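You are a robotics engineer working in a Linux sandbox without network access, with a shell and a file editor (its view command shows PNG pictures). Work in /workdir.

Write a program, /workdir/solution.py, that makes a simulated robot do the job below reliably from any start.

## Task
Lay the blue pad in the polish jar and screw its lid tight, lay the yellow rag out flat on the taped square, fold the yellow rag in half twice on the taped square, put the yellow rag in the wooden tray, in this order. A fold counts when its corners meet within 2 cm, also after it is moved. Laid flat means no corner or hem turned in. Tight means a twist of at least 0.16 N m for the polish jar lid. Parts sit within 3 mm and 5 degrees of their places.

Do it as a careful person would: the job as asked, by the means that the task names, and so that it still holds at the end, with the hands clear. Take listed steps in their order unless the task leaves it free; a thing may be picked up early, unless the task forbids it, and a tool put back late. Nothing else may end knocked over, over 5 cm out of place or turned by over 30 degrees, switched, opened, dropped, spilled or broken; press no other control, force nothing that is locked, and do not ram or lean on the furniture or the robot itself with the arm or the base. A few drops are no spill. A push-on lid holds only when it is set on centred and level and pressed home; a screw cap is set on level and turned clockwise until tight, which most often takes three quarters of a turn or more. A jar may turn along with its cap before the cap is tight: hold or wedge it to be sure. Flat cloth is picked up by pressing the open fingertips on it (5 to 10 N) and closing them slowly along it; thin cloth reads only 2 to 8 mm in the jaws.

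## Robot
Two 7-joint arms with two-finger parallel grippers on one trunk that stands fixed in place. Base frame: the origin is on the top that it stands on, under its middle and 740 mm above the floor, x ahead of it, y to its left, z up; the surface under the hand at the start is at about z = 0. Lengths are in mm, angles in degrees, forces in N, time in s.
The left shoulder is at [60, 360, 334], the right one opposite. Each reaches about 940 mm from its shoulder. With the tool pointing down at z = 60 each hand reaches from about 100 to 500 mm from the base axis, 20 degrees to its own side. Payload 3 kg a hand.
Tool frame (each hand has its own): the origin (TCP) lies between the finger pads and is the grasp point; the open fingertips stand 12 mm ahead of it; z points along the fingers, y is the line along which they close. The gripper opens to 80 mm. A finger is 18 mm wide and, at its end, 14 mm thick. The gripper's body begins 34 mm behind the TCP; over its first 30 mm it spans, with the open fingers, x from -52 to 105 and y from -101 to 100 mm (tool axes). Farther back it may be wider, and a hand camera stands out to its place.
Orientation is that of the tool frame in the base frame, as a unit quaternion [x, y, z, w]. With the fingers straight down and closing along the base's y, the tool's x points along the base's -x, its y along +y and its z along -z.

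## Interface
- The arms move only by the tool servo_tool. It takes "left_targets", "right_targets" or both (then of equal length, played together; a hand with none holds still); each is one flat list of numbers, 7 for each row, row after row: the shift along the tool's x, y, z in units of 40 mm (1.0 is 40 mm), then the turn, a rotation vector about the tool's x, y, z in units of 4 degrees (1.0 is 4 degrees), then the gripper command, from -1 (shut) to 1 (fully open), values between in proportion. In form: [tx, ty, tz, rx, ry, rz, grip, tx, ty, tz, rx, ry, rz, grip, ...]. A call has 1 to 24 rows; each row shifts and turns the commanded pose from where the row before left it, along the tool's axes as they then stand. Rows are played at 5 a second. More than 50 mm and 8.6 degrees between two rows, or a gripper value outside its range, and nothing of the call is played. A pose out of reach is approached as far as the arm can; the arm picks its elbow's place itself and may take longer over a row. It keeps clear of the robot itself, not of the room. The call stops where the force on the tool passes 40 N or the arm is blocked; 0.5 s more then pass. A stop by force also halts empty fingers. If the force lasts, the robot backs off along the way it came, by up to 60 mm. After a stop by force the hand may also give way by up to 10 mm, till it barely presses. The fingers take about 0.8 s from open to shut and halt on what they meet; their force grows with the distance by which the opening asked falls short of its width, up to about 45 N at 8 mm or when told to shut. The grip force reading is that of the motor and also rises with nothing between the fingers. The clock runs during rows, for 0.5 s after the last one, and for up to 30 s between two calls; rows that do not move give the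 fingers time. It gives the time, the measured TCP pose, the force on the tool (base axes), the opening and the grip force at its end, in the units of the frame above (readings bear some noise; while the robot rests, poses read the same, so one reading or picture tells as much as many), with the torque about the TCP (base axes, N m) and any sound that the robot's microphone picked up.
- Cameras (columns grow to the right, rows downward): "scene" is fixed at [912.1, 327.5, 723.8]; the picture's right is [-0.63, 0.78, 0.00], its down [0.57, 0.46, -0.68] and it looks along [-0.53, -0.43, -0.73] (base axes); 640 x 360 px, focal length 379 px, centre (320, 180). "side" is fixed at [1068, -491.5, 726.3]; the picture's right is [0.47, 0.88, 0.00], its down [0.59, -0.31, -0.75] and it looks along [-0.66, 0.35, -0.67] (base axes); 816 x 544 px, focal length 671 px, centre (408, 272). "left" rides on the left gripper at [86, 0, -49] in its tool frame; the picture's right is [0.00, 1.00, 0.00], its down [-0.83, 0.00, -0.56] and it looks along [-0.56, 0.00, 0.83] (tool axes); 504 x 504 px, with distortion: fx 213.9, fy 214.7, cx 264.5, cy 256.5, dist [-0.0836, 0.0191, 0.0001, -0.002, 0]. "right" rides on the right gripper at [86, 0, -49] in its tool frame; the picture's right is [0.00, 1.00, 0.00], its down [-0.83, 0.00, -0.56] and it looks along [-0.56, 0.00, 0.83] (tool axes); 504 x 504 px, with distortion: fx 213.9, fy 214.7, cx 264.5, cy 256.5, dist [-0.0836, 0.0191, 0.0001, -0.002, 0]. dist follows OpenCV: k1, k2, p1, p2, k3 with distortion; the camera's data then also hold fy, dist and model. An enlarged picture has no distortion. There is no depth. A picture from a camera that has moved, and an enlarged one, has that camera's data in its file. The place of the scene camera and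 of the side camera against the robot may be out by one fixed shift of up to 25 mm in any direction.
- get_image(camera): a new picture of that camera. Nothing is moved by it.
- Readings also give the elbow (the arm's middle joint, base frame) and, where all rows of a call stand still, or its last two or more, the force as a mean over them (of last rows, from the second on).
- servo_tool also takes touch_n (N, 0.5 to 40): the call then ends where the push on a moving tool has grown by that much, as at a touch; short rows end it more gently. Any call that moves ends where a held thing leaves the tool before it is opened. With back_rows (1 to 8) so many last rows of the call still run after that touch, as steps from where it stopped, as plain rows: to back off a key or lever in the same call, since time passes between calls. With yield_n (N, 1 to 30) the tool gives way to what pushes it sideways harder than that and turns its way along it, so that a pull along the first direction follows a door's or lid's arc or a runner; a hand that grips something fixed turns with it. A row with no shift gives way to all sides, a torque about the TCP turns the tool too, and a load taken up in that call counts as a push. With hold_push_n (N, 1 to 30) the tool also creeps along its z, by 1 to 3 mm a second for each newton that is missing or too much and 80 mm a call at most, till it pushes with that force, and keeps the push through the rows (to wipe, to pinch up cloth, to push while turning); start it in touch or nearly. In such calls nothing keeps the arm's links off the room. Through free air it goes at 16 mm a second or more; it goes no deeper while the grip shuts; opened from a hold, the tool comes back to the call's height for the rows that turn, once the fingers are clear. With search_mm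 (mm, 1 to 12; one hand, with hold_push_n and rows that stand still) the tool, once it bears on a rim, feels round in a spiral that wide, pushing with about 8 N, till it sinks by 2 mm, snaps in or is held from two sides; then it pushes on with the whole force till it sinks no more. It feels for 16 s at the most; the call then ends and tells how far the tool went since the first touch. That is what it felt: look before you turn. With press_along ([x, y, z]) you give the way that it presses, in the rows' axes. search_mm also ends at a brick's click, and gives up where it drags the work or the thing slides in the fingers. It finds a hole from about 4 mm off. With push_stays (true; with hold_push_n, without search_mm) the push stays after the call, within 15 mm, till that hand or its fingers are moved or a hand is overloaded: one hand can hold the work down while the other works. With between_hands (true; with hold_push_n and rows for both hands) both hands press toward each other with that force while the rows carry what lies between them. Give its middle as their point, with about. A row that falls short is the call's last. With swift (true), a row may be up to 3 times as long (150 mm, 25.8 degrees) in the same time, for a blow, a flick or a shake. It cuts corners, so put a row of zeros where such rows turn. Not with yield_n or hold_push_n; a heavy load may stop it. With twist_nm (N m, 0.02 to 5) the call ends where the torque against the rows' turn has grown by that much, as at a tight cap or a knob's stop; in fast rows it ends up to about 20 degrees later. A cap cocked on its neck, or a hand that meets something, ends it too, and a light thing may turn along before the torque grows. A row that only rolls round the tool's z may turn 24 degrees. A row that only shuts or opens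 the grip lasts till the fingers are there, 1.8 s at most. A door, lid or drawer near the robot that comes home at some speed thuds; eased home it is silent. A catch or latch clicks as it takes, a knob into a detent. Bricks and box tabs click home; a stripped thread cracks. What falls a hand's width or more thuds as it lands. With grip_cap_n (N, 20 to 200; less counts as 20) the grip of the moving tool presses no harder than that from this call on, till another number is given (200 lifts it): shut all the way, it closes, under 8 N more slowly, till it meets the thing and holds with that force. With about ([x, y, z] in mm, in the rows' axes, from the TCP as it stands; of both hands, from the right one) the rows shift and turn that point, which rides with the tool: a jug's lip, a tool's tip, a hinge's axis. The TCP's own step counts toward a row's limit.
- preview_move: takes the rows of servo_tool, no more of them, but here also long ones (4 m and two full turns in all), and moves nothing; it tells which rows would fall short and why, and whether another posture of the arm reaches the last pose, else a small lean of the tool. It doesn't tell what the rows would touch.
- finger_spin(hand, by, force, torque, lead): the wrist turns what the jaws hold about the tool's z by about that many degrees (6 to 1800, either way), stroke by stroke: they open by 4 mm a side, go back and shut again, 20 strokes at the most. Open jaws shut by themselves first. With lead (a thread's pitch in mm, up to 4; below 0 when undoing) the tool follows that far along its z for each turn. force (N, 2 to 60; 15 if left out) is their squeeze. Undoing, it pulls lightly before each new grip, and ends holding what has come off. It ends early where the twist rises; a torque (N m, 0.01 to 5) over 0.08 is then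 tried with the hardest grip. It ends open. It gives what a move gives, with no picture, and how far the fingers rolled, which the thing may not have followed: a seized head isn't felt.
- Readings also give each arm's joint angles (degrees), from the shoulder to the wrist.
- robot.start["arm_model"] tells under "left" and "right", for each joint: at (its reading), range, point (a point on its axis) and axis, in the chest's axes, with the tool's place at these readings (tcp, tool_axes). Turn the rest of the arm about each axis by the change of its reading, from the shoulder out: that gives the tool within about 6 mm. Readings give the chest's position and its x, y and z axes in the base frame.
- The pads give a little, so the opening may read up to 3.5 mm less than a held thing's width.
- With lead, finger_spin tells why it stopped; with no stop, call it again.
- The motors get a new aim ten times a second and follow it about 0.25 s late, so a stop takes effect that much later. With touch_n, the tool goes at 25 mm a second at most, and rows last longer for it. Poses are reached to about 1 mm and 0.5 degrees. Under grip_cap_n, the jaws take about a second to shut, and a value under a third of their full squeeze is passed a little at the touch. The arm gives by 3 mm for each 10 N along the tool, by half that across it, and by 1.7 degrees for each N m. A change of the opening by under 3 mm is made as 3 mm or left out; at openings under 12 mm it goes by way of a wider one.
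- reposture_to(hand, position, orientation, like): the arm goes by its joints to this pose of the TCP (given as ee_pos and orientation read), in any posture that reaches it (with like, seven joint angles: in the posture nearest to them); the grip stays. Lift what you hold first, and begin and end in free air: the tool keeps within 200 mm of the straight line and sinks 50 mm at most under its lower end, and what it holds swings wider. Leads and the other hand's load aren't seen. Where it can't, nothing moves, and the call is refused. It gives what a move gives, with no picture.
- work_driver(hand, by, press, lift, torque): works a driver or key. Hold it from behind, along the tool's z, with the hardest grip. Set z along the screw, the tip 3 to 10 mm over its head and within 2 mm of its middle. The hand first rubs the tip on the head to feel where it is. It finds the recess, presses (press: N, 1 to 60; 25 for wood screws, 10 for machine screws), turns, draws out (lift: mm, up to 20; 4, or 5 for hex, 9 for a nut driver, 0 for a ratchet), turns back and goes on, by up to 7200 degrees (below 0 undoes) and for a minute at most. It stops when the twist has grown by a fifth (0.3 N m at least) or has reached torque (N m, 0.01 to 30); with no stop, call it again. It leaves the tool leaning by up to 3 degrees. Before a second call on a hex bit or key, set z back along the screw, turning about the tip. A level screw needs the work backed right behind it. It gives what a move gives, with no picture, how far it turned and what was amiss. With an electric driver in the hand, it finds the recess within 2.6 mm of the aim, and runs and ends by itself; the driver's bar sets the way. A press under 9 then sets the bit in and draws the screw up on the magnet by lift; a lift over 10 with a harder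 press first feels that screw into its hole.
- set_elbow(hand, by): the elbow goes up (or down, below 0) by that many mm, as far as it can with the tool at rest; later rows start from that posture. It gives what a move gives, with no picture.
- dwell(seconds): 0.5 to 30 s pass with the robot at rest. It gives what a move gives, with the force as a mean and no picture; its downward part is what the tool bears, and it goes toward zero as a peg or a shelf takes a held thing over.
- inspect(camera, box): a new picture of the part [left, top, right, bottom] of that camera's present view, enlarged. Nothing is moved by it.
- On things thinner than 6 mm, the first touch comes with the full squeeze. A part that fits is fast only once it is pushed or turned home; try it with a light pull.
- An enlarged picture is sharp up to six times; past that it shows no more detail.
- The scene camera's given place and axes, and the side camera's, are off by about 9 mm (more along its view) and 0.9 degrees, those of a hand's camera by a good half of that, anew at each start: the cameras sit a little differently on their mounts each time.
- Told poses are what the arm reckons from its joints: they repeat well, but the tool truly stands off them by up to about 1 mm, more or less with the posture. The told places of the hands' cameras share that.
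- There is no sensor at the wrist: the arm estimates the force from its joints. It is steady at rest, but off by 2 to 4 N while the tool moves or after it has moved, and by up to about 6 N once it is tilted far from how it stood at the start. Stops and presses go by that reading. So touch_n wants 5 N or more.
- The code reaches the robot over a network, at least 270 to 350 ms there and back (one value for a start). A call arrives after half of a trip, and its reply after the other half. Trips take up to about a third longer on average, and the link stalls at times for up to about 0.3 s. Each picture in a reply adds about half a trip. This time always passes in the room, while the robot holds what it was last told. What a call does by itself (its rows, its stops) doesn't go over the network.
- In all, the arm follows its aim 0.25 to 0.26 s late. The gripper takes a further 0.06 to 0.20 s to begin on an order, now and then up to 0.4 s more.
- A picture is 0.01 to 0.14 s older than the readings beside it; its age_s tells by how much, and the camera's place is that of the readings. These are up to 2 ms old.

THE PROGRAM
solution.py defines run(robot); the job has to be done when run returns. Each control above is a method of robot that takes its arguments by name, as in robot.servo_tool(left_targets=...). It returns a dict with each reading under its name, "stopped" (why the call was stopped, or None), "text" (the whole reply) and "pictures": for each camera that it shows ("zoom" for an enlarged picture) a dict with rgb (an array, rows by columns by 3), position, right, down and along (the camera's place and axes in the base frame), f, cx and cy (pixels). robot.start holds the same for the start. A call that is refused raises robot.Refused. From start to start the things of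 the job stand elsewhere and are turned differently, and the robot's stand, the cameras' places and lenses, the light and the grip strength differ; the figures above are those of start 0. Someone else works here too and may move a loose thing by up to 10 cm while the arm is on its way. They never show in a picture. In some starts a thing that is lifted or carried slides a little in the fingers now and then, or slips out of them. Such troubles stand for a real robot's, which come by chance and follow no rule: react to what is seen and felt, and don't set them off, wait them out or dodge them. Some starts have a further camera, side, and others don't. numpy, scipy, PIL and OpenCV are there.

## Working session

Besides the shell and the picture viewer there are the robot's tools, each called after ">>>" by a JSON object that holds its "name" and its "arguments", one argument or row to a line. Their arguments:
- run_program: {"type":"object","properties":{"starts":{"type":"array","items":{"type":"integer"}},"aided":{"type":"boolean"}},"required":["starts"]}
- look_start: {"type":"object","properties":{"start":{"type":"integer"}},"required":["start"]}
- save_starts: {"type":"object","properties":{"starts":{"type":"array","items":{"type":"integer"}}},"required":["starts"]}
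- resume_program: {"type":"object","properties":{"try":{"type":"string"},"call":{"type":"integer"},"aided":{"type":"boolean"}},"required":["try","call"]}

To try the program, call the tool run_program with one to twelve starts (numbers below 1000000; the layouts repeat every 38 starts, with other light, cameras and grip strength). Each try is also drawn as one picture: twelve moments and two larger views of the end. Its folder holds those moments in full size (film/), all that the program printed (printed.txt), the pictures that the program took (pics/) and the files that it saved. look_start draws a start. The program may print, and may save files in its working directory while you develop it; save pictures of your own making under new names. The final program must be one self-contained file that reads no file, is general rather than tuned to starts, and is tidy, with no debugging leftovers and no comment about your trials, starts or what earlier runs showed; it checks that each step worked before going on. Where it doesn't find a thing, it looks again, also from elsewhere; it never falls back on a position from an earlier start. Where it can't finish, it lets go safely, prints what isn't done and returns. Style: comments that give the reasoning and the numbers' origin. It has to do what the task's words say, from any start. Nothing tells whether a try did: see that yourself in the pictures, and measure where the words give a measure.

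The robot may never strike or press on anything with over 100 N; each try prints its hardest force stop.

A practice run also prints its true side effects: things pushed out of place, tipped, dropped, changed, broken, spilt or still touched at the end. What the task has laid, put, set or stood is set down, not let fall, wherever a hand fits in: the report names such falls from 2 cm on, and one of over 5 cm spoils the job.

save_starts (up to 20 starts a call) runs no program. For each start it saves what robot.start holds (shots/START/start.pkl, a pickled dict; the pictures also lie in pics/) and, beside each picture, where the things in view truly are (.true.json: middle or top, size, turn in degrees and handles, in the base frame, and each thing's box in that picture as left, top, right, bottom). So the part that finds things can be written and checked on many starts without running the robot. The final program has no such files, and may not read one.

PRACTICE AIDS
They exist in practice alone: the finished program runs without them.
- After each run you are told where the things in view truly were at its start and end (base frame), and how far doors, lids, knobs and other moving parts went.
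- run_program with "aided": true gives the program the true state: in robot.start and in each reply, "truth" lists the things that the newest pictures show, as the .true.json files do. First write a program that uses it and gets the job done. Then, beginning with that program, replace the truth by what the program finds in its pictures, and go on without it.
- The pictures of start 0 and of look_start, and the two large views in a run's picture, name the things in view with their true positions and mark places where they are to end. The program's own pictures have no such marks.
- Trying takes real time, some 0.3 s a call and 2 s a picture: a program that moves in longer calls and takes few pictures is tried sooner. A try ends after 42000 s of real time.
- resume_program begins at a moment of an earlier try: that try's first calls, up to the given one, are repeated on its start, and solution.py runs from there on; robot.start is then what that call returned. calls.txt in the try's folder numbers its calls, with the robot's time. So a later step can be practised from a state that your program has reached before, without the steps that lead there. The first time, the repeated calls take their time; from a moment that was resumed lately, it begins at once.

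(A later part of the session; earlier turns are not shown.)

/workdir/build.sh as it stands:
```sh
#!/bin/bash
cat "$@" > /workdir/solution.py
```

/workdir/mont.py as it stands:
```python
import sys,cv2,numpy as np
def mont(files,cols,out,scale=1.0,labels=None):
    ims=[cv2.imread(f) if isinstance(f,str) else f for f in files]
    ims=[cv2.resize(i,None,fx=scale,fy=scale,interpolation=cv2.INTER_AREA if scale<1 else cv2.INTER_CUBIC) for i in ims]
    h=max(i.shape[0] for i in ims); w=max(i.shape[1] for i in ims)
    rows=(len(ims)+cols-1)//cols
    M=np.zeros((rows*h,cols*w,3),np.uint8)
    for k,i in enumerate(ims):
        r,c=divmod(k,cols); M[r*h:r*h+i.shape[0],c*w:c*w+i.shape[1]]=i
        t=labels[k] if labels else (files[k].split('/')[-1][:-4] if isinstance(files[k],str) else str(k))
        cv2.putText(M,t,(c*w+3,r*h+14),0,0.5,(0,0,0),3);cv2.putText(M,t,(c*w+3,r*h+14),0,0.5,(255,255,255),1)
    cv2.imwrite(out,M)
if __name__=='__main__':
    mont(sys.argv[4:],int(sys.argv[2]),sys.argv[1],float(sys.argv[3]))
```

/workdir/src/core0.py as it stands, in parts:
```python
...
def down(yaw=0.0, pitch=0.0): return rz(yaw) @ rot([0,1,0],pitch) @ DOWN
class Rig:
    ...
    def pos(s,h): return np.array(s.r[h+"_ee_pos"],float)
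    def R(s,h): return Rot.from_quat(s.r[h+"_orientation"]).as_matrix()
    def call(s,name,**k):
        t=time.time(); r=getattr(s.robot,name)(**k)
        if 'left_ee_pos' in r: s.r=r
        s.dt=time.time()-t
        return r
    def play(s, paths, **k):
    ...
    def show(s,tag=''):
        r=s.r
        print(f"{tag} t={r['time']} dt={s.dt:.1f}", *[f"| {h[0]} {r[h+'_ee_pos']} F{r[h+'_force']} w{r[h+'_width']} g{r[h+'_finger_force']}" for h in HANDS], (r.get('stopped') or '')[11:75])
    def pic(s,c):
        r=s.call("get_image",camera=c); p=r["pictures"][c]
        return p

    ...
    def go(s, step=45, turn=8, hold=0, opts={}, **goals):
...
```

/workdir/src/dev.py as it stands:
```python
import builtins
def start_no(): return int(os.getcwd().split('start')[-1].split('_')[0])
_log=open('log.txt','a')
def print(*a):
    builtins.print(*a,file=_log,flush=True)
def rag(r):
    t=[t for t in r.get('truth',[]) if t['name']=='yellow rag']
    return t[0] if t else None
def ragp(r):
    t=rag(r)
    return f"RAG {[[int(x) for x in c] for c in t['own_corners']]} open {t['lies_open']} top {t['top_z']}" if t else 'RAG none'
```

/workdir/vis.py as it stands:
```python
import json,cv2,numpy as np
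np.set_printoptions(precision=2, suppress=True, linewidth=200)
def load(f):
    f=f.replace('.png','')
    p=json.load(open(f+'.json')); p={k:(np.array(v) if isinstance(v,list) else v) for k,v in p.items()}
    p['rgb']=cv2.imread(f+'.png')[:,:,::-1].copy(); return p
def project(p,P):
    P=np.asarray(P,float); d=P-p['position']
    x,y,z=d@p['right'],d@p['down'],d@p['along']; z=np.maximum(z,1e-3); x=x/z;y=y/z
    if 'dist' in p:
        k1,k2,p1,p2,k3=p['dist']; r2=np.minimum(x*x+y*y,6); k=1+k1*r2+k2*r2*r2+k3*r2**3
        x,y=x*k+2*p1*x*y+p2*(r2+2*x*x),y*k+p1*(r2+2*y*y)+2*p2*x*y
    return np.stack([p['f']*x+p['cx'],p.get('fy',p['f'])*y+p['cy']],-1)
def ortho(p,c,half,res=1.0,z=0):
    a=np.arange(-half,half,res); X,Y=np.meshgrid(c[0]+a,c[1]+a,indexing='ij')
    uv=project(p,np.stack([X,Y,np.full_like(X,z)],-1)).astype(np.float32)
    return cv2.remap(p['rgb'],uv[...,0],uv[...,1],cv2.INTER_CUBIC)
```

View /tmp/a.png

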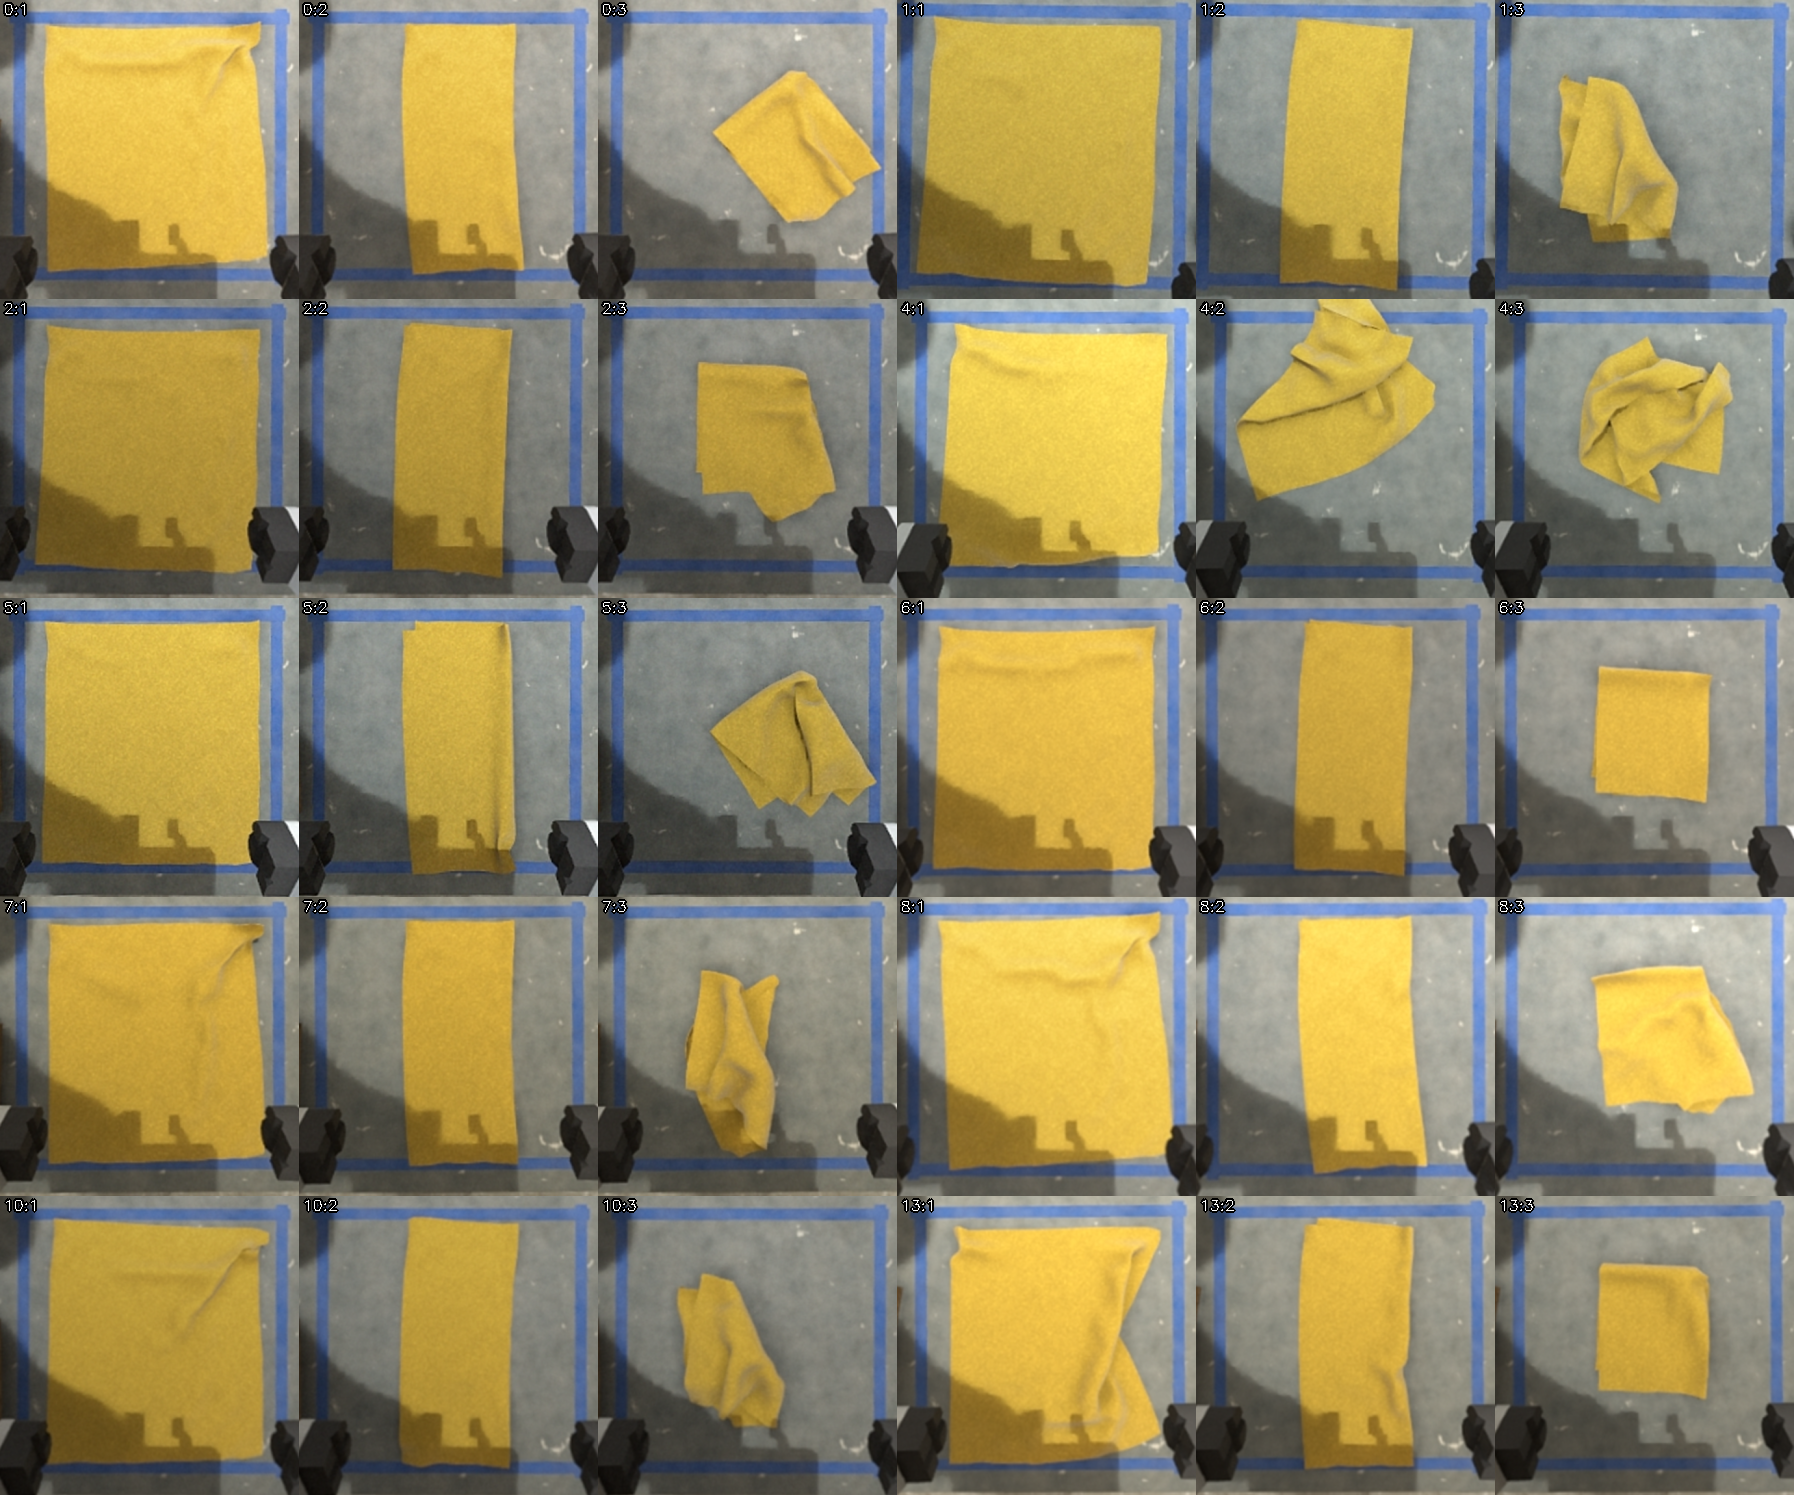

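```bash
cd /workdir; for s in 0 1 2 5 6 7 8 10 13 14; do echo == $s $(grep '^RAG' runs/010_start$s/log.txt | sed 's/, /,/g; s/open.*top//; s/RAG//'); done; python3 - <<'E'
import glob,cv2
from vis import *
from mont import mont
ims=[];L=[]
for s in (0,2,6,13):
    fs=sorted(glob.glob(f'runs/010_start{s}/pics/*_side.png'))[1:]
    for f in fs[:3]:
        p=load(f); ims.append(p['rgb'][:,:,::-1].copy()); L.append(f'{s}')
    while len(ims)%3: ims.append(np.zeros((10,10,3),np.uint8)); L.append('')
mont(ims,3,'/tmp/a.png',0.7,L)
E
```

```text
== 0 [[678,-325,17],[664,-295,19],[302,-324,14],[306,-344,15]] 182.0 [[624,-68,1],[627,-88,8],[602,-87,1],[632,-91,1]] 202.0 [[592,-53,1],[590,-75,5],[572,-77,3],[578,-85,14]] 25.0
== 1 [[668,-356,16],[657,-328,17],[292,-319,15],[295,-337,15]] 182.0 [[704,-261,23],[665,-226,2],[433,-253,1],[679,-235,14]] 200.0
== 2 [[679,-352,17],[664,-318,18],[299,-319,15],[305,-330,15]] 183.0 [[686,-213,10],[687,-131,11],[646,-119,1],[650,-217,34]] 203.0
== 5 [[680,-361,34],[659,-310,34],[289,-317,35],[306,-326,14]] 182.0 [[619,-82,1],[657,-56,1],[605,-94,1],[613,-135,1]] 197.0
== 6 [[676,-343,18],[666,-309,20],[301,-289,16],[305,-330,13]] 183.0 [[695,-210,15],[670,-188,20],[674,-206,8],[657,-220,24]] 201.0 [[436,-194,65],[396,-174,68],[398,-191,53],[373,-191,57]] 248.0
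== 7 [[678,-325,16],[668,-297,21],[303,-313,17],[305,-327,16]] 182.0 [[700,-228,21],[694,-180,1],[440,-108,3],[681,-214,18]] 202.0
== 8 [[684,-313,18],[669,-281,20],[308,-316,16],[312,-335,16]] 183.0 [[688,-186,1],[627,-77,1],[594,-99,1],[646,-170,32]] 198.0
== 10 [[667,-343,16],[655,-313,19],[292,-316,16],[295,-329,15]] 182.0 [[668,-239,1],[622,-174,1],[457,-245,1],[652,-204,33]] 200.0
== 13 [[675,-345,19],[655,-307,18],[292,-331,33],[305,-334,19]] 183.0 [[695,-215,15],[679,-202,14],[674,-196,12],[669,-218,32]] 205.0 [[417,-136,74],[474,-91,1],[467,-87,1],[356,-161,48]] 249.0
== 14 [[675,-323,14],[663,-293,18],[301,-307,17],[301,-326,18]] 184.0 [[674,-194,1],[652,-172,1],[295,-204,1],[298,-206,1]] 14.0
```

View /tmp/a.png

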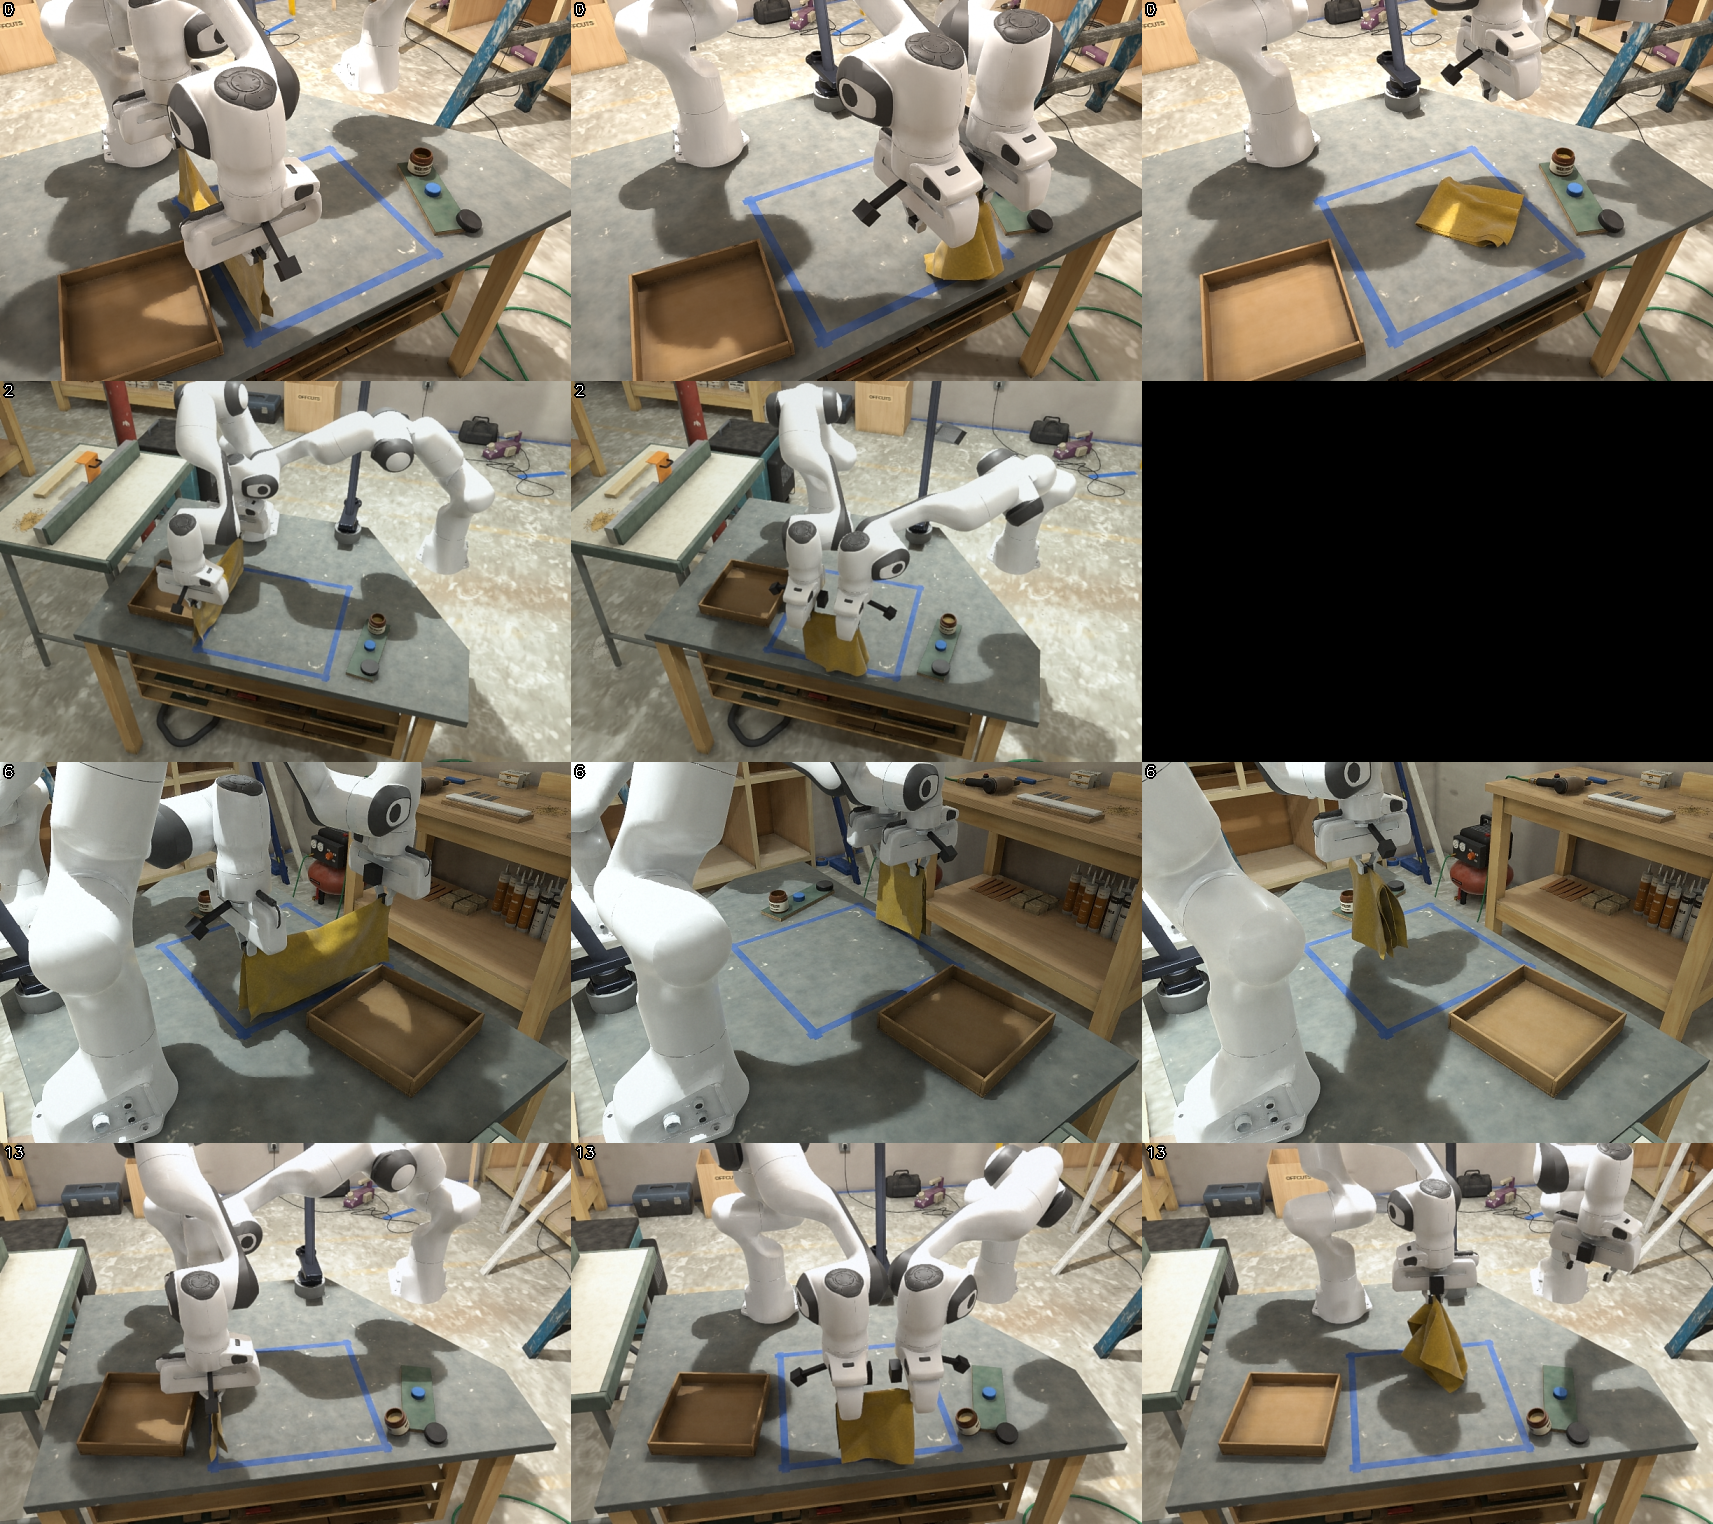

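```bash
cd /workdir; cut -c1-90 runs/010_start1/calls.txt | sed -n 20,30p; cat > src/e8.py <<'E'
def run(robot):
    g=Rig(robot)
    def zoom():
        g.call('inspect',camera='right',box=[165,130,365,330])
    g.go(left=([480,-100,200],-90,60),right=([485,-330,200],90,80))
    for x,ins,z in ((485,15,14.3),(400,5,13.3),(570,10,13.3)):
        y=-214+ins+(485-x)*0.055
        g.go(left=([x,y,70],-90,60),right=([x,-335,85],90,80,-30))
        for zz in (30,19,16.5,15.5,z): g.go(left=([x,y,zz],),hold=2,step=15); print(zz,g.pos('left'),g.r.get('left_mean force'))
        g.pic('right')
        for w in (50,40,30,20,12,0):
            g.play({'left':[(g.pos('left'),g.R('left'),w/40-1)]}); g.show(str(w))
            if w in (40,20,0): zoom()
        g.go(left=([x,y,45],),step=10); g.show('up'); zoom()
        g.go(left=([x,y,16],),step=10); g.go(left=(None,None,60)); g.go(left=([x,y,70],)); zoom()
E
./build.sh src/core0.py src/dev.py src/e8.py
```

```text
20 67.8 s servo_tool
21 69.4 s servo_tool
22 70.6 s servo_tool
23 73.6 s servo_tool
24 76.8 s servo_tool
25 77.2 s get_image
26 80.5 s servo_tool
27 82.2 s servo_tool
28 91.7 s servo_tool
29 97.9 s servo_tool
30 98.2 s get_image
```

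>>> {"name": "resume_program", "arguments": {
  "try": "010_start1",
  "call": 25,
  "aided": true
}}

```text
start 1: the program ran to its end; ended at 172 s after 67 calls; force stops 0; side effects: none; picture: runs/011_start1/film.png
truly, at the start (base frame, mm): polish jar middle [427.0, 193.0, 38.0], turned 164.0 degrees; blue polish pad middle [635.0, 179.0, 15.0], turned 50.0 degrees; polish jar lid middle [605.0, 108.0, 15.0], turned 114.0 degrees; yellow rag middle [472.0, -135.0, 19.0], its own corners [[579.0, -167.0, 1.0], [546.0, -86.0, 1.0], [496.0, -42.0, 24.0], [334.0, -226.0, 2.0]], 29% lying open; taped square top [480.0, -140.0, 0.0], turned 90.0 degrees; wooden tray top [479.0, -508.0, 6.0], turned 102.0 degrees; polish board middle [504.0, 171.0, 6.0], turned 164.0 degrees; wooden tray middle [479.0, -508.0, 20.0], turned 102.0 degrees
truly, at the end (base frame, mm): polish jar middle [427.0, 193.0, 38.0], turned 164.0 degrees; blue polish pad middle [635.0, 179.0, 15.0], turned 50.0 degrees; polish jar lid middle [605.0, 108.0, 15.0], turned 114.0 degrees; yellow rag middle [484.0, -149.0, 4.0], its own corners [[622.0, -263.0, 1.0], [661.0, -231.0, 2.0], [294.0, -204.0, 1.0], [310.0, -223.0, 5.0]], 50% lying open; taped square top [480.0, -140.0, 0.0], turned 90.0 degrees; wooden tray top [479.0, -508.0, 6.0], turned 102.0 degrees; wooden tray middle [479.0, -508.0, 20.0], turned 102.0 degrees; polish board middle [504.0, 171.0, 6.0], turned 164.0 degrees
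```

```bash
cd /workdir; d=$(ls -d runs/011*); echo $d; cut -c1-75 $d/log.txt; ls $d/pics/*.png | wc -l; python3 mont.py /tmp/a.png 6 0.6 $(ls $d/pics/*zoom*.png $d/pics/*right.png | sort | tail -18)
```

```text
runs/011_start1
30 [ 485.  -198.8   30.3] [0.49, 1.09, -0.25]
19 [ 484.4 -198.6   19. ] [0.09, 0.45, -0.22]
16.5 [ 485.5 -199.3   16.6] [0.07, 0.71, 0.74]
15.5 [ 485.5 -199.4   15.9] [0.23, -0.1, 1.65]
14.3 [ 484.5 -198.8   15.2] [0.79, 0.92, 3.87]
50 t=91.5 dt=10.8 | l [484.3, -198.9, 15.3] F[0.2, 0.9, 3.5] w50.0 g0.4 | r
40 t=93.3 dt=17.7 | l [484.0, -199.0, 15.2] F[0.4, 1.4, 3.3] w39.6 g0.1 | r
30 t=95.0 dt=10.5 | l [484.0, -198.8, 15.1] F[-0.6, 0.7, 3.8] w30.4 g1.5 | 
20 t=97.1 dt=19.8 | l [484.4, -198.9, 15.2] F[-1.0, 0.7, 2.6] w18.0 g0.9 | 
12 t=98.8 dt=14.7 | l [484.5, -199.0, 15.2] F[-0.9, 0.4, 2.3] w12.0 g1.3 | 
0 t=104.6 dt=48.6 | l [484.5, -198.5, 15.2] F[-1.0, 1.9, 2.6] w3.2 g2.7 | r
up t=106.7 dt=18.8 | l [484.9, -199.5, 43.7] F[1.2, -0.3, -0.4] w3.2 g3.3 |
30 [ 398.8 -204.7   30.2] [-0.24, 0.13, 0.37]
19 [ 400.  -204.    18.9] [0.68, -0.83, -0.17]
16.5 [ 400.1 -204.6   16.4] [0.88, -0.36, 0.15]
15.5 [ 400.  -204.7   15.7] [0.98, -0.15, 1.2]
13.3 [ 400.  -204.4   15.3] [0.75, -0.58, 3.14]
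50 t=124.6 dt=20.1 | l [400.5, -204.4, 15.2] F[0.1, 0.5, 4.5] w48.0 g0.2 | 
40 t=126.4 dt=14.7 | l [400.2, -204.5, 15.2] F[0.4, -1.4, 3.6] w40.8 g0.1 |
30 t=128.1 dt=11.3 | l [400.5, -204.4, 15.2] F[-0.4, 0.5, 4.2] w28.8 g0.9 |
20 t=129.6 dt=12.5 | l [400.0, -204.4, 15.2] F[-1.0, 0.6, 4.6] w19.6 g1.3 |
12 t=131.8 dt=15.1 | l [400.3, -204.3, 15.2] F[0.3, 1.5, 4.6] w10.4 g0.1 | 
0 t=137.6 dt=56.4 | l [400.4, -204.4, 15.2] F[-0.2, 0.9, 4.7] w3.2 g3.1 | r
up t=139.6 dt=17.6 | l [399.3, -203.9, 42.9] F[-0.4, -0.5, -1.0] w3.2 g3.7 
30 [ 571.5 -207.1   30. ] [-0.44, 0.09, -0.45]
19 [ 569.8 -208.6   19. ] [0.95, 0.26, 0.39]
16.5 [ 570.1 -209.3   16.5] [0.18, 0.82, 0.86]
15.5 [ 569.8 -208.4   15.6] [0.58, 0.25, 0.75]
13.3 [ 570.6 -209.4   15.1] [-0.65, 0.82, 4.13]
50 t=157.2 dt=18.0 | l [570.8, -209.6, 15.1] F[-0.2, 1.5, 4.6] w49.6 g0.2 |
40 t=158.6 dt=15.6 | l [570.5, -209.7, 15.1] F[-1.6, 2.9, 4.5] w40.0 g0.6 |
30 t=160.5 dt=17.5 | l [570.7, -209.6, 15.1] F[-1.1, 3.1, 4.1] w28.0 g1.4 |
20 t=161.8 dt=14.4 | l [570.7, -209.2, 15.1] F[-1.0, 1.9, 3.8] w18.8 g1.9 |
12 t=163.9 dt=21.8 | l [570.6, -209.5, 15.1] F[-0.2, 0.3, 3.6] w12.0 g2.0 |
0 t=165.1 dt=15.4 | l [571.0, -209.2, 15.1] F[0.7, -0.1, 3.6] w9.2 g20.4 | 
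up t=167.0 dt=16.8 | l [569.3, -208.2, 42.9] F[0.8, 0.2, -1.0] w2.4 g20.2 |
19
```

View /tmp/a.png

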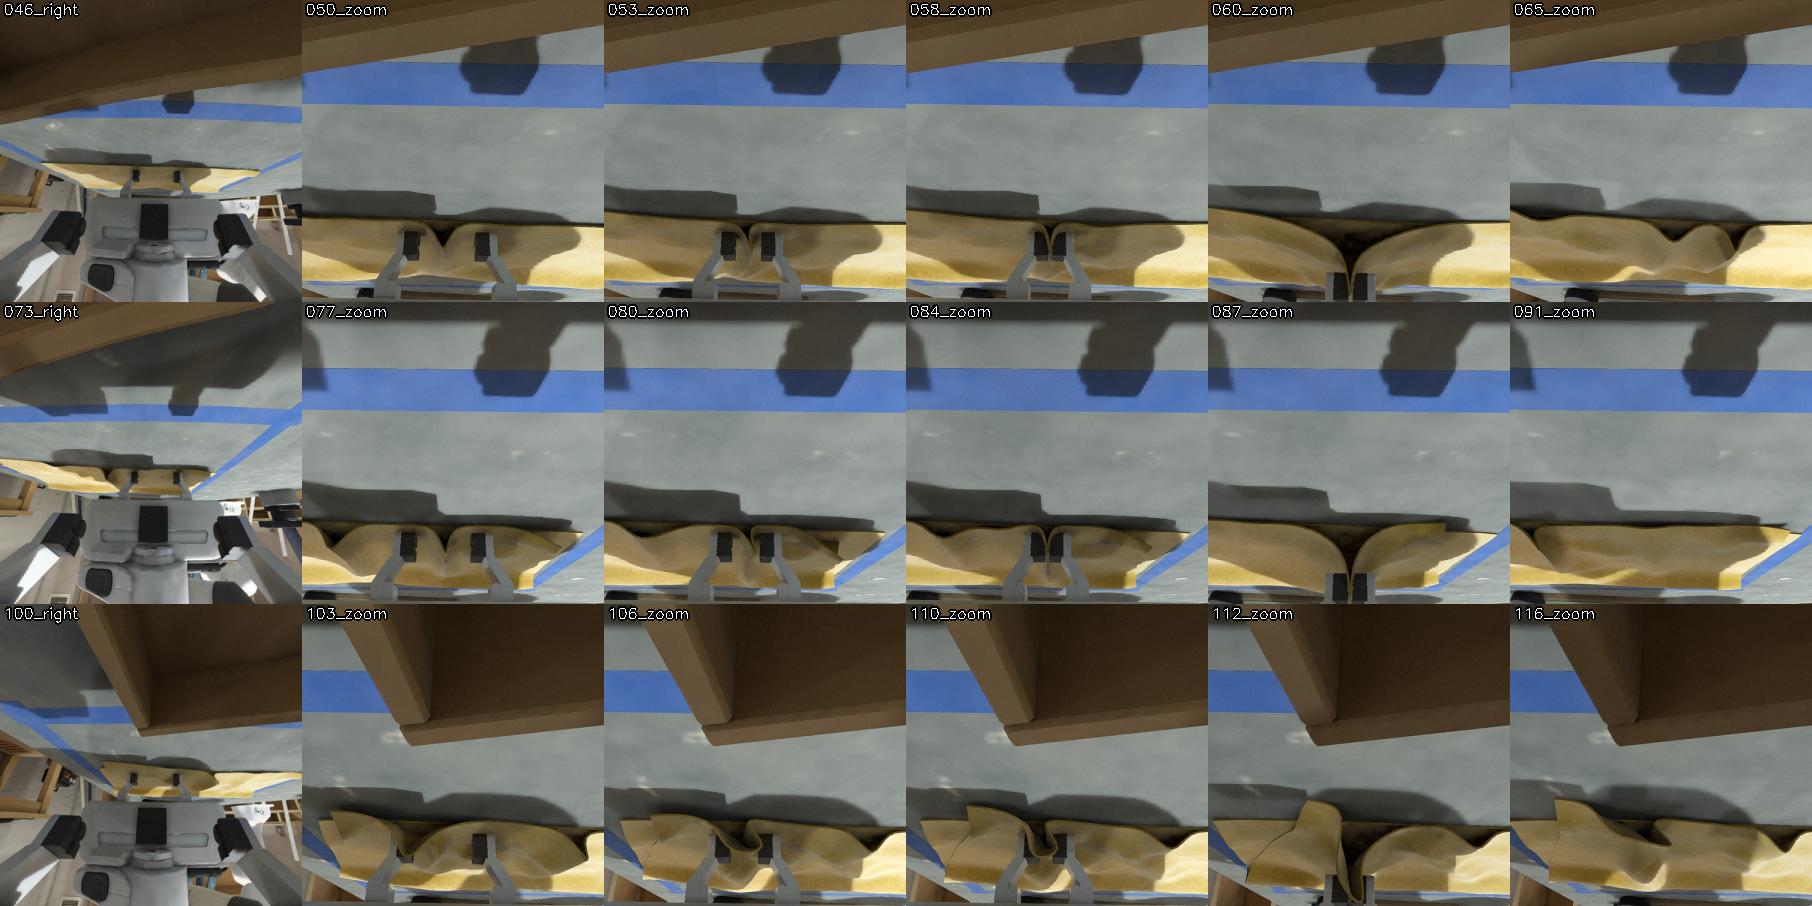

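```bash
cd /workdir; cat > src/e8.py <<'E'
def run(robot):
    g=Rig(robot)
    def zoom():
        g.call('inspect',camera='right',box=[185,160,345,320])
    g.go(left=([480,-100,200],-90,60),right=([485,-330,200],90,80))
    x=485; yh=-216; z=11.3
    g.go(left=([x,yh-14,70],-90,60),right=([x,-345,85],90,80,-25))
    R=down(-90)
    P=lambda y,z,w:(np.array([x,yh+y,z]),R,w/40-1)
    g.play({'left':[P(-14,zz,60) for zz in (40,25,17,13.5,z,z,z)]}); g.show('down'); zoom()
    for y,w in ((0,60),(10,60),(16,48),(20,36),(22,24),(22,12),(22,0)):
        p=g.pos('left'); 
        g.play({'left':[(np.array([x,p[1]+(yh+y-p[1])*t,p[2]]),R,w/40-1) for t in (0.33,0.67,1)]}); g.show(str(w)); zoom()
    y=yh+22
    g.go(left=([x,y,45],),step=10); g.show('up'); zoom()
    g.go(left=([x,y,16],),step=10); g.go(left=(None,None,60)); g.go(left=([x,y,70],)); zoom()
E
./build.sh src/core0.py src/dev.py src/e8.py
cat > zm.sh <<'E'
d=$(ls -d runs/$1*|head -1); cut -c1-75 $d/log.txt; python3 - <<F
import glob,cv2
from mont import mont
fs=sorted(glob.glob('$d/pics/*zoom*.png'))
mont([cv2.imread(f)[::-1,::-1][${2:-60}:${3:-400}].copy() for f in fs],5,'/tmp/a.png',0.7,[f[-12:-9] for f in fs])
F
E
```

```text
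(no output)
```

>>> {"name": "resume_program", "arguments": {
  "try": "010_start1",
  "call": 25,
  "aided": true
}}

```text
start 1: the program ran to its end; ended at 105 s after 24 calls; force stops 0; side effects: none; picture: runs/012_start1/film.png
truly, at the start (base frame, mm): polish jar middle [427.0, 193.0, 38.0], turned 164.0 degrees; blue polish pad middle [635.0, 179.0, 15.0], turned 50.0 degrees; polish jar lid middle [605.0, 108.0, 15.0], turned 114.0 degrees; yellow rag middle [472.0, -135.0, 19.0], its own corners [[579.0, -167.0, 1.0], [546.0, -86.0, 1.0], [496.0, -42.0, 24.0], [334.0, -226.0, 2.0]], 29% lying open; taped square top [480.0, -140.0, 0.0], turned 90.0 degrees; wooden tray top [479.0, -508.0, 6.0], turned 102.0 degrees; polish board middle [504.0, 171.0, 6.0], turned 164.0 degrees; wooden tray middle [479.0, -508.0, 20.0], turned 102.0 degrees
truly, at the end (base frame, mm): polish jar middle [427.0, 193.0, 38.0], turned 164.0 degrees; blue polish pad middle [635.0, 179.0, 15.0], turned 50.0 degrees; polish jar lid middle [605.0, 108.0, 15.0], turned 114.0 degrees; yellow rag middle [480.0, -130.0, 3.0], its own corners [[645.0, -229.0, 3.0], [639.0, -223.0, 1.0], [299.0, -200.0, 1.0], [304.0, -205.0, 8.0]], 49% lying open; taped square top [480.0, -140.0, 0.0], turned 90.0 degrees; wooden tray top [479.0, -508.0, 6.0], turned 102.0 degrees; wooden tray middle [479.0, -508.0, 20.0], turned 102.0 degrees; polish board middle [504.0, 171.0, 6.0], turned 164.0 degrees
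```

```bash
cd /workdir; bash zm.sh 012
```

```text
SHORT ['left n: row 5 (row 5: the arm would meet the other arm; short by 20
down t=84.7 dt=17.5 | l [485.7, -229.8, 14.4] F[-1.3, 0.1, 5.7] w59.6 g0.1 
60 t=86.6 dt=15.8 | l [484.8, -217.6, 14.4] F[0.1, -1.7, 5.5] w60.0 g0.0 | 
60 t=88.5 dt=15.1 | l [485.1, -205.9, 14.8] F[0.1, -1.5, 5.3] w60.0 g0.1 | 
48 t=90.4 dt=15.2 | l [484.7, -200.1, 14.6] F[1.0, -1.9, 4.9] w48.0 g0.5 | 
36 t=92.3 dt=14.2 | l [485.0, -195.3, 14.8] F[1.7, -1.2, 4.0] w35.2 g0.2 | 
24 t=94.2 dt=18.9 | l [485.4, -194.3, 14.7] F[2.8, -1.5, 4.1] w22.8 g0.1 | 
12 t=96.1 dt=16.8 | l [485.9, -193.8, 14.6] F[2.0, -0.2, 5.0] w10.4 g0.8 | 
0 t=98.0 dt=16.9 | l [484.5, -193.4, 14.5] F[2.3, 0.0, 5.1] w1.2 g1.2 | r [
up t=100.1 dt=14.1 | l [483.8, -192.8, 41.7] F[0.8, -0.2, -0.3] w0.8 g0.1 |
```

View /tmp/a.png

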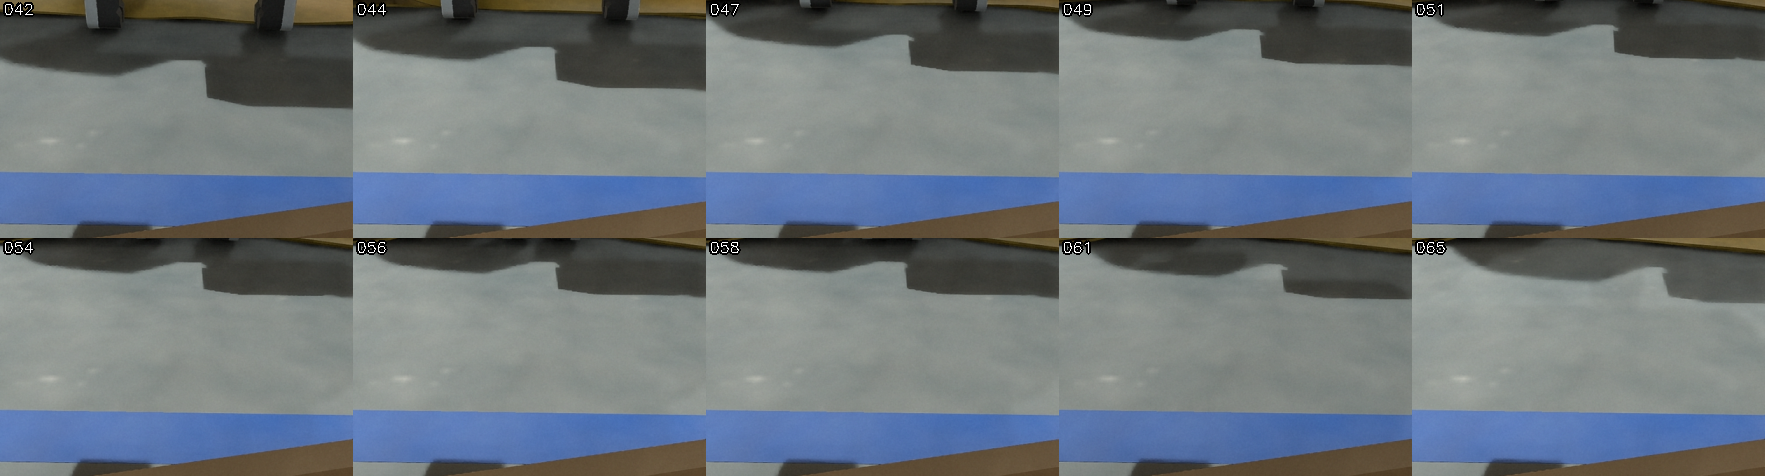

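```bash
cd /workdir; bash zm.sh 012 0 170 >/dev/null; grep -n "" runs/012_start1/calls.txt | sed -n 26,30p | cut -c1-80
```

```text
26:26 80.6 s servo_tool
27:27 82.5 s servo_tool
28:28 84.7 s servo_tool
29:29 85.1 s inspect
30:30 86.6 s servo_tool
```

View /tmp/a.png

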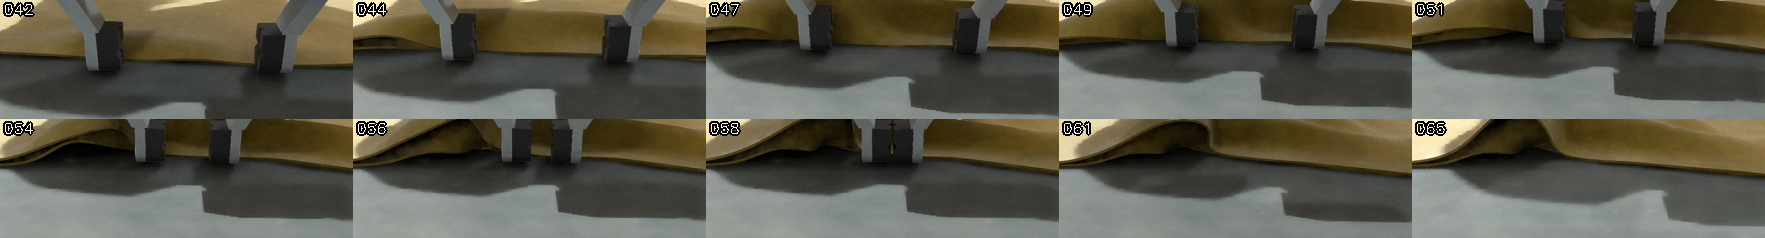

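```bash
cd /workdir; cat > src/e8.py <<'E'
def run(robot):
    g=Rig(robot)
    def zoom():
        g.call('inspect',camera='right',box=[175,200,355,380])
    g.go(left=([480,-100,200],-90,60),right=([485,-345,200],90,80))
    R=down(-90)
    for x,z in ((560,10.5),(400,8)):
        y=-214+12+(485-x)*0.055
        g.go(left=([x,y,70],-90,60),right=([x,-345,85],90,80,-25))
        P=lambda z,w:(np.array([x,y,z]),R,w/40-1)
        g.play({'left':[P(zz,60) for zz in (40,25,18,15,13,z,z,z,z)]}); g.show('down')
        for w in (50,40,30,20,12,0):
            g.play({'left':[(g.pos('left'),g.R('left'),w/40-1)]}); g.show(str(w))
            if w in (40,20,0): zoom()
        g.go(left=([x,y,45],),step=10); g.show('up'); zoom()
        g.go(left=([x,y,18],),step=10); g.go(left=(None,None,60)); g.go(left=([x,y,70],)); zoom()
E
./build.sh src/core0.py src/dev.py src/e8.py
```

```text
(no output)
```

>>> {"name": "resume_program", "arguments": {
  "try": "010_start1",
  "call": 25,
  "aided": true
}}

```text
start 1: the program ran to its end; ended at 133 s after 35 calls; force stops 0; side effects: none; picture: runs/013_start1/film.png
truly, at the start (base frame, mm): polish jar middle [427.0, 193.0, 38.0], turned 164.0 degrees; blue polish pad middle [635.0, 179.0, 15.0], turned 50.0 degrees; polish jar lid middle [605.0, 108.0, 15.0], turned 114.0 degrees; yellow rag middle [472.0, -135.0, 19.0], its own corners [[579.0, -167.0, 1.0], [546.0, -86.0, 1.0], [496.0, -42.0, 24.0], [334.0, -226.0, 2.0]], 29% lying open; taped square top [480.0, -140.0, 0.0], turned 90.0 degrees; wooden tray top [479.0, -508.0, 6.0], turned 102.0 degrees; polish board middle [504.0, 171.0, 6.0], turned 164.0 degrees; wooden tray middle [479.0, -508.0, 20.0], turned 102.0 degrees
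truly, at the end (base frame, mm): polish jar middle [427.0, 193.0, 38.0], turned 164.0 degrees; blue polish pad middle [635.0, 179.0, 15.0], turned 50.0 degrees; polish jar lid middle [605.0, 108.0, 15.0], turned 114.0 degrees; yellow rag middle [483.0, -157.0, 4.0], its own corners [[657.0, -249.0, 2.0], [655.0, -235.0, 2.0], [346.0, -241.0, 1.0], [334.0, -240.0, 5.0]], 47% lying open; taped square top [480.0, -140.0, 0.0], turned 90.0 degrees; wooden tray top [479.0, -508.0, 6.0], turned 102.0 degrees; wooden tray middle [479.0, -508.0, 20.0], turned 102.0 degrees; polish board middle [504.0, 171.0, 6.0], turned 164.0 degrees
```

```bash
cd /workdir; bash zm.sh 013 120 400
```

```text
down t=85.2 dt=20.5 | l [560.3, -206.3, 15.1] F[-2.1, 2.3, 9.1] w60.0 g0.7 
50 t=86.7 dt=14.1 | l [560.7, -206.6, 15.1] F[-1.3, 1.6, 8.8] w50.8 g0.8 | 
40 t=88.1 dt=14.8 | l [560.5, -206.7, 15.1] F[-1.6, 2.4, 7.5] w39.6 g2.1 | 
30 t=89.7 dt=12.8 | l [560.8, -206.5, 15.1] F[-0.6, 2.6, 8.0] w30.4 g2.2 | 
20 t=91.2 dt=14.4 | l [560.5, -206.8, 15.1] F[0.1, -0.1, 7.0] w19.6 g1.8 | 
12 t=93.4 dt=21.4 | l [560.5, -206.6, 15.1] F[-0.4, 1.3, 7.6] w10.8 g3.7 | 
0 t=99.2 dt=55.4 | l [561.4, -206.8, 15.2] F[1.3, 0.4, 6.5] w4.0 g4.6 | r [
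up t=101.1 dt=17.7 | l [557.9, -204.8, 39.0] F[0.2, 0.9, -1.3] w3.2 g2.6 | 
down t=111.3 dt=16.3 | l [400.6, -197.9, 14.7] F[-1.6, 4.0, 11.7] w60.0 g0.
50 t=112.6 dt=11.8 | l [401.2, -198.7, 14.8] F[0.2, 2.0, 11.3] w50.8 g1.6 |
40 t=114.5 dt=16.9 | l [400.9, -198.8, 15.5] F[0.4, 0.3, 1.6] w39.2 g0.0 | 
30 t=116.3 dt=13.9 | l [400.8, -198.8, 15.2] F[0.7, -0.1, 2.3] w29.6 g0.9 |
20 t=117.9 dt=17.3 | l [400.9, -198.8, 15.2] F[0.7, 0.1, 2.5] w20.0 g1.3 | 
12 t=119.6 dt=13.6 | l [401.0, -198.8, 15.4] F[0.0, 0.2, 2.8] w10.4 g1.2 | 
0 t=125.4 dt=46.3 | l [401.1, -198.8, 15.3] F[-0.2, 0.1, 2.8] w4.0 g5.4 | r
up t=128.0 dt=21.0 | l [398.6, -197.6, 44.2] F[0.4, 1.0, 0.3] w4.0 g5.5 | r
```

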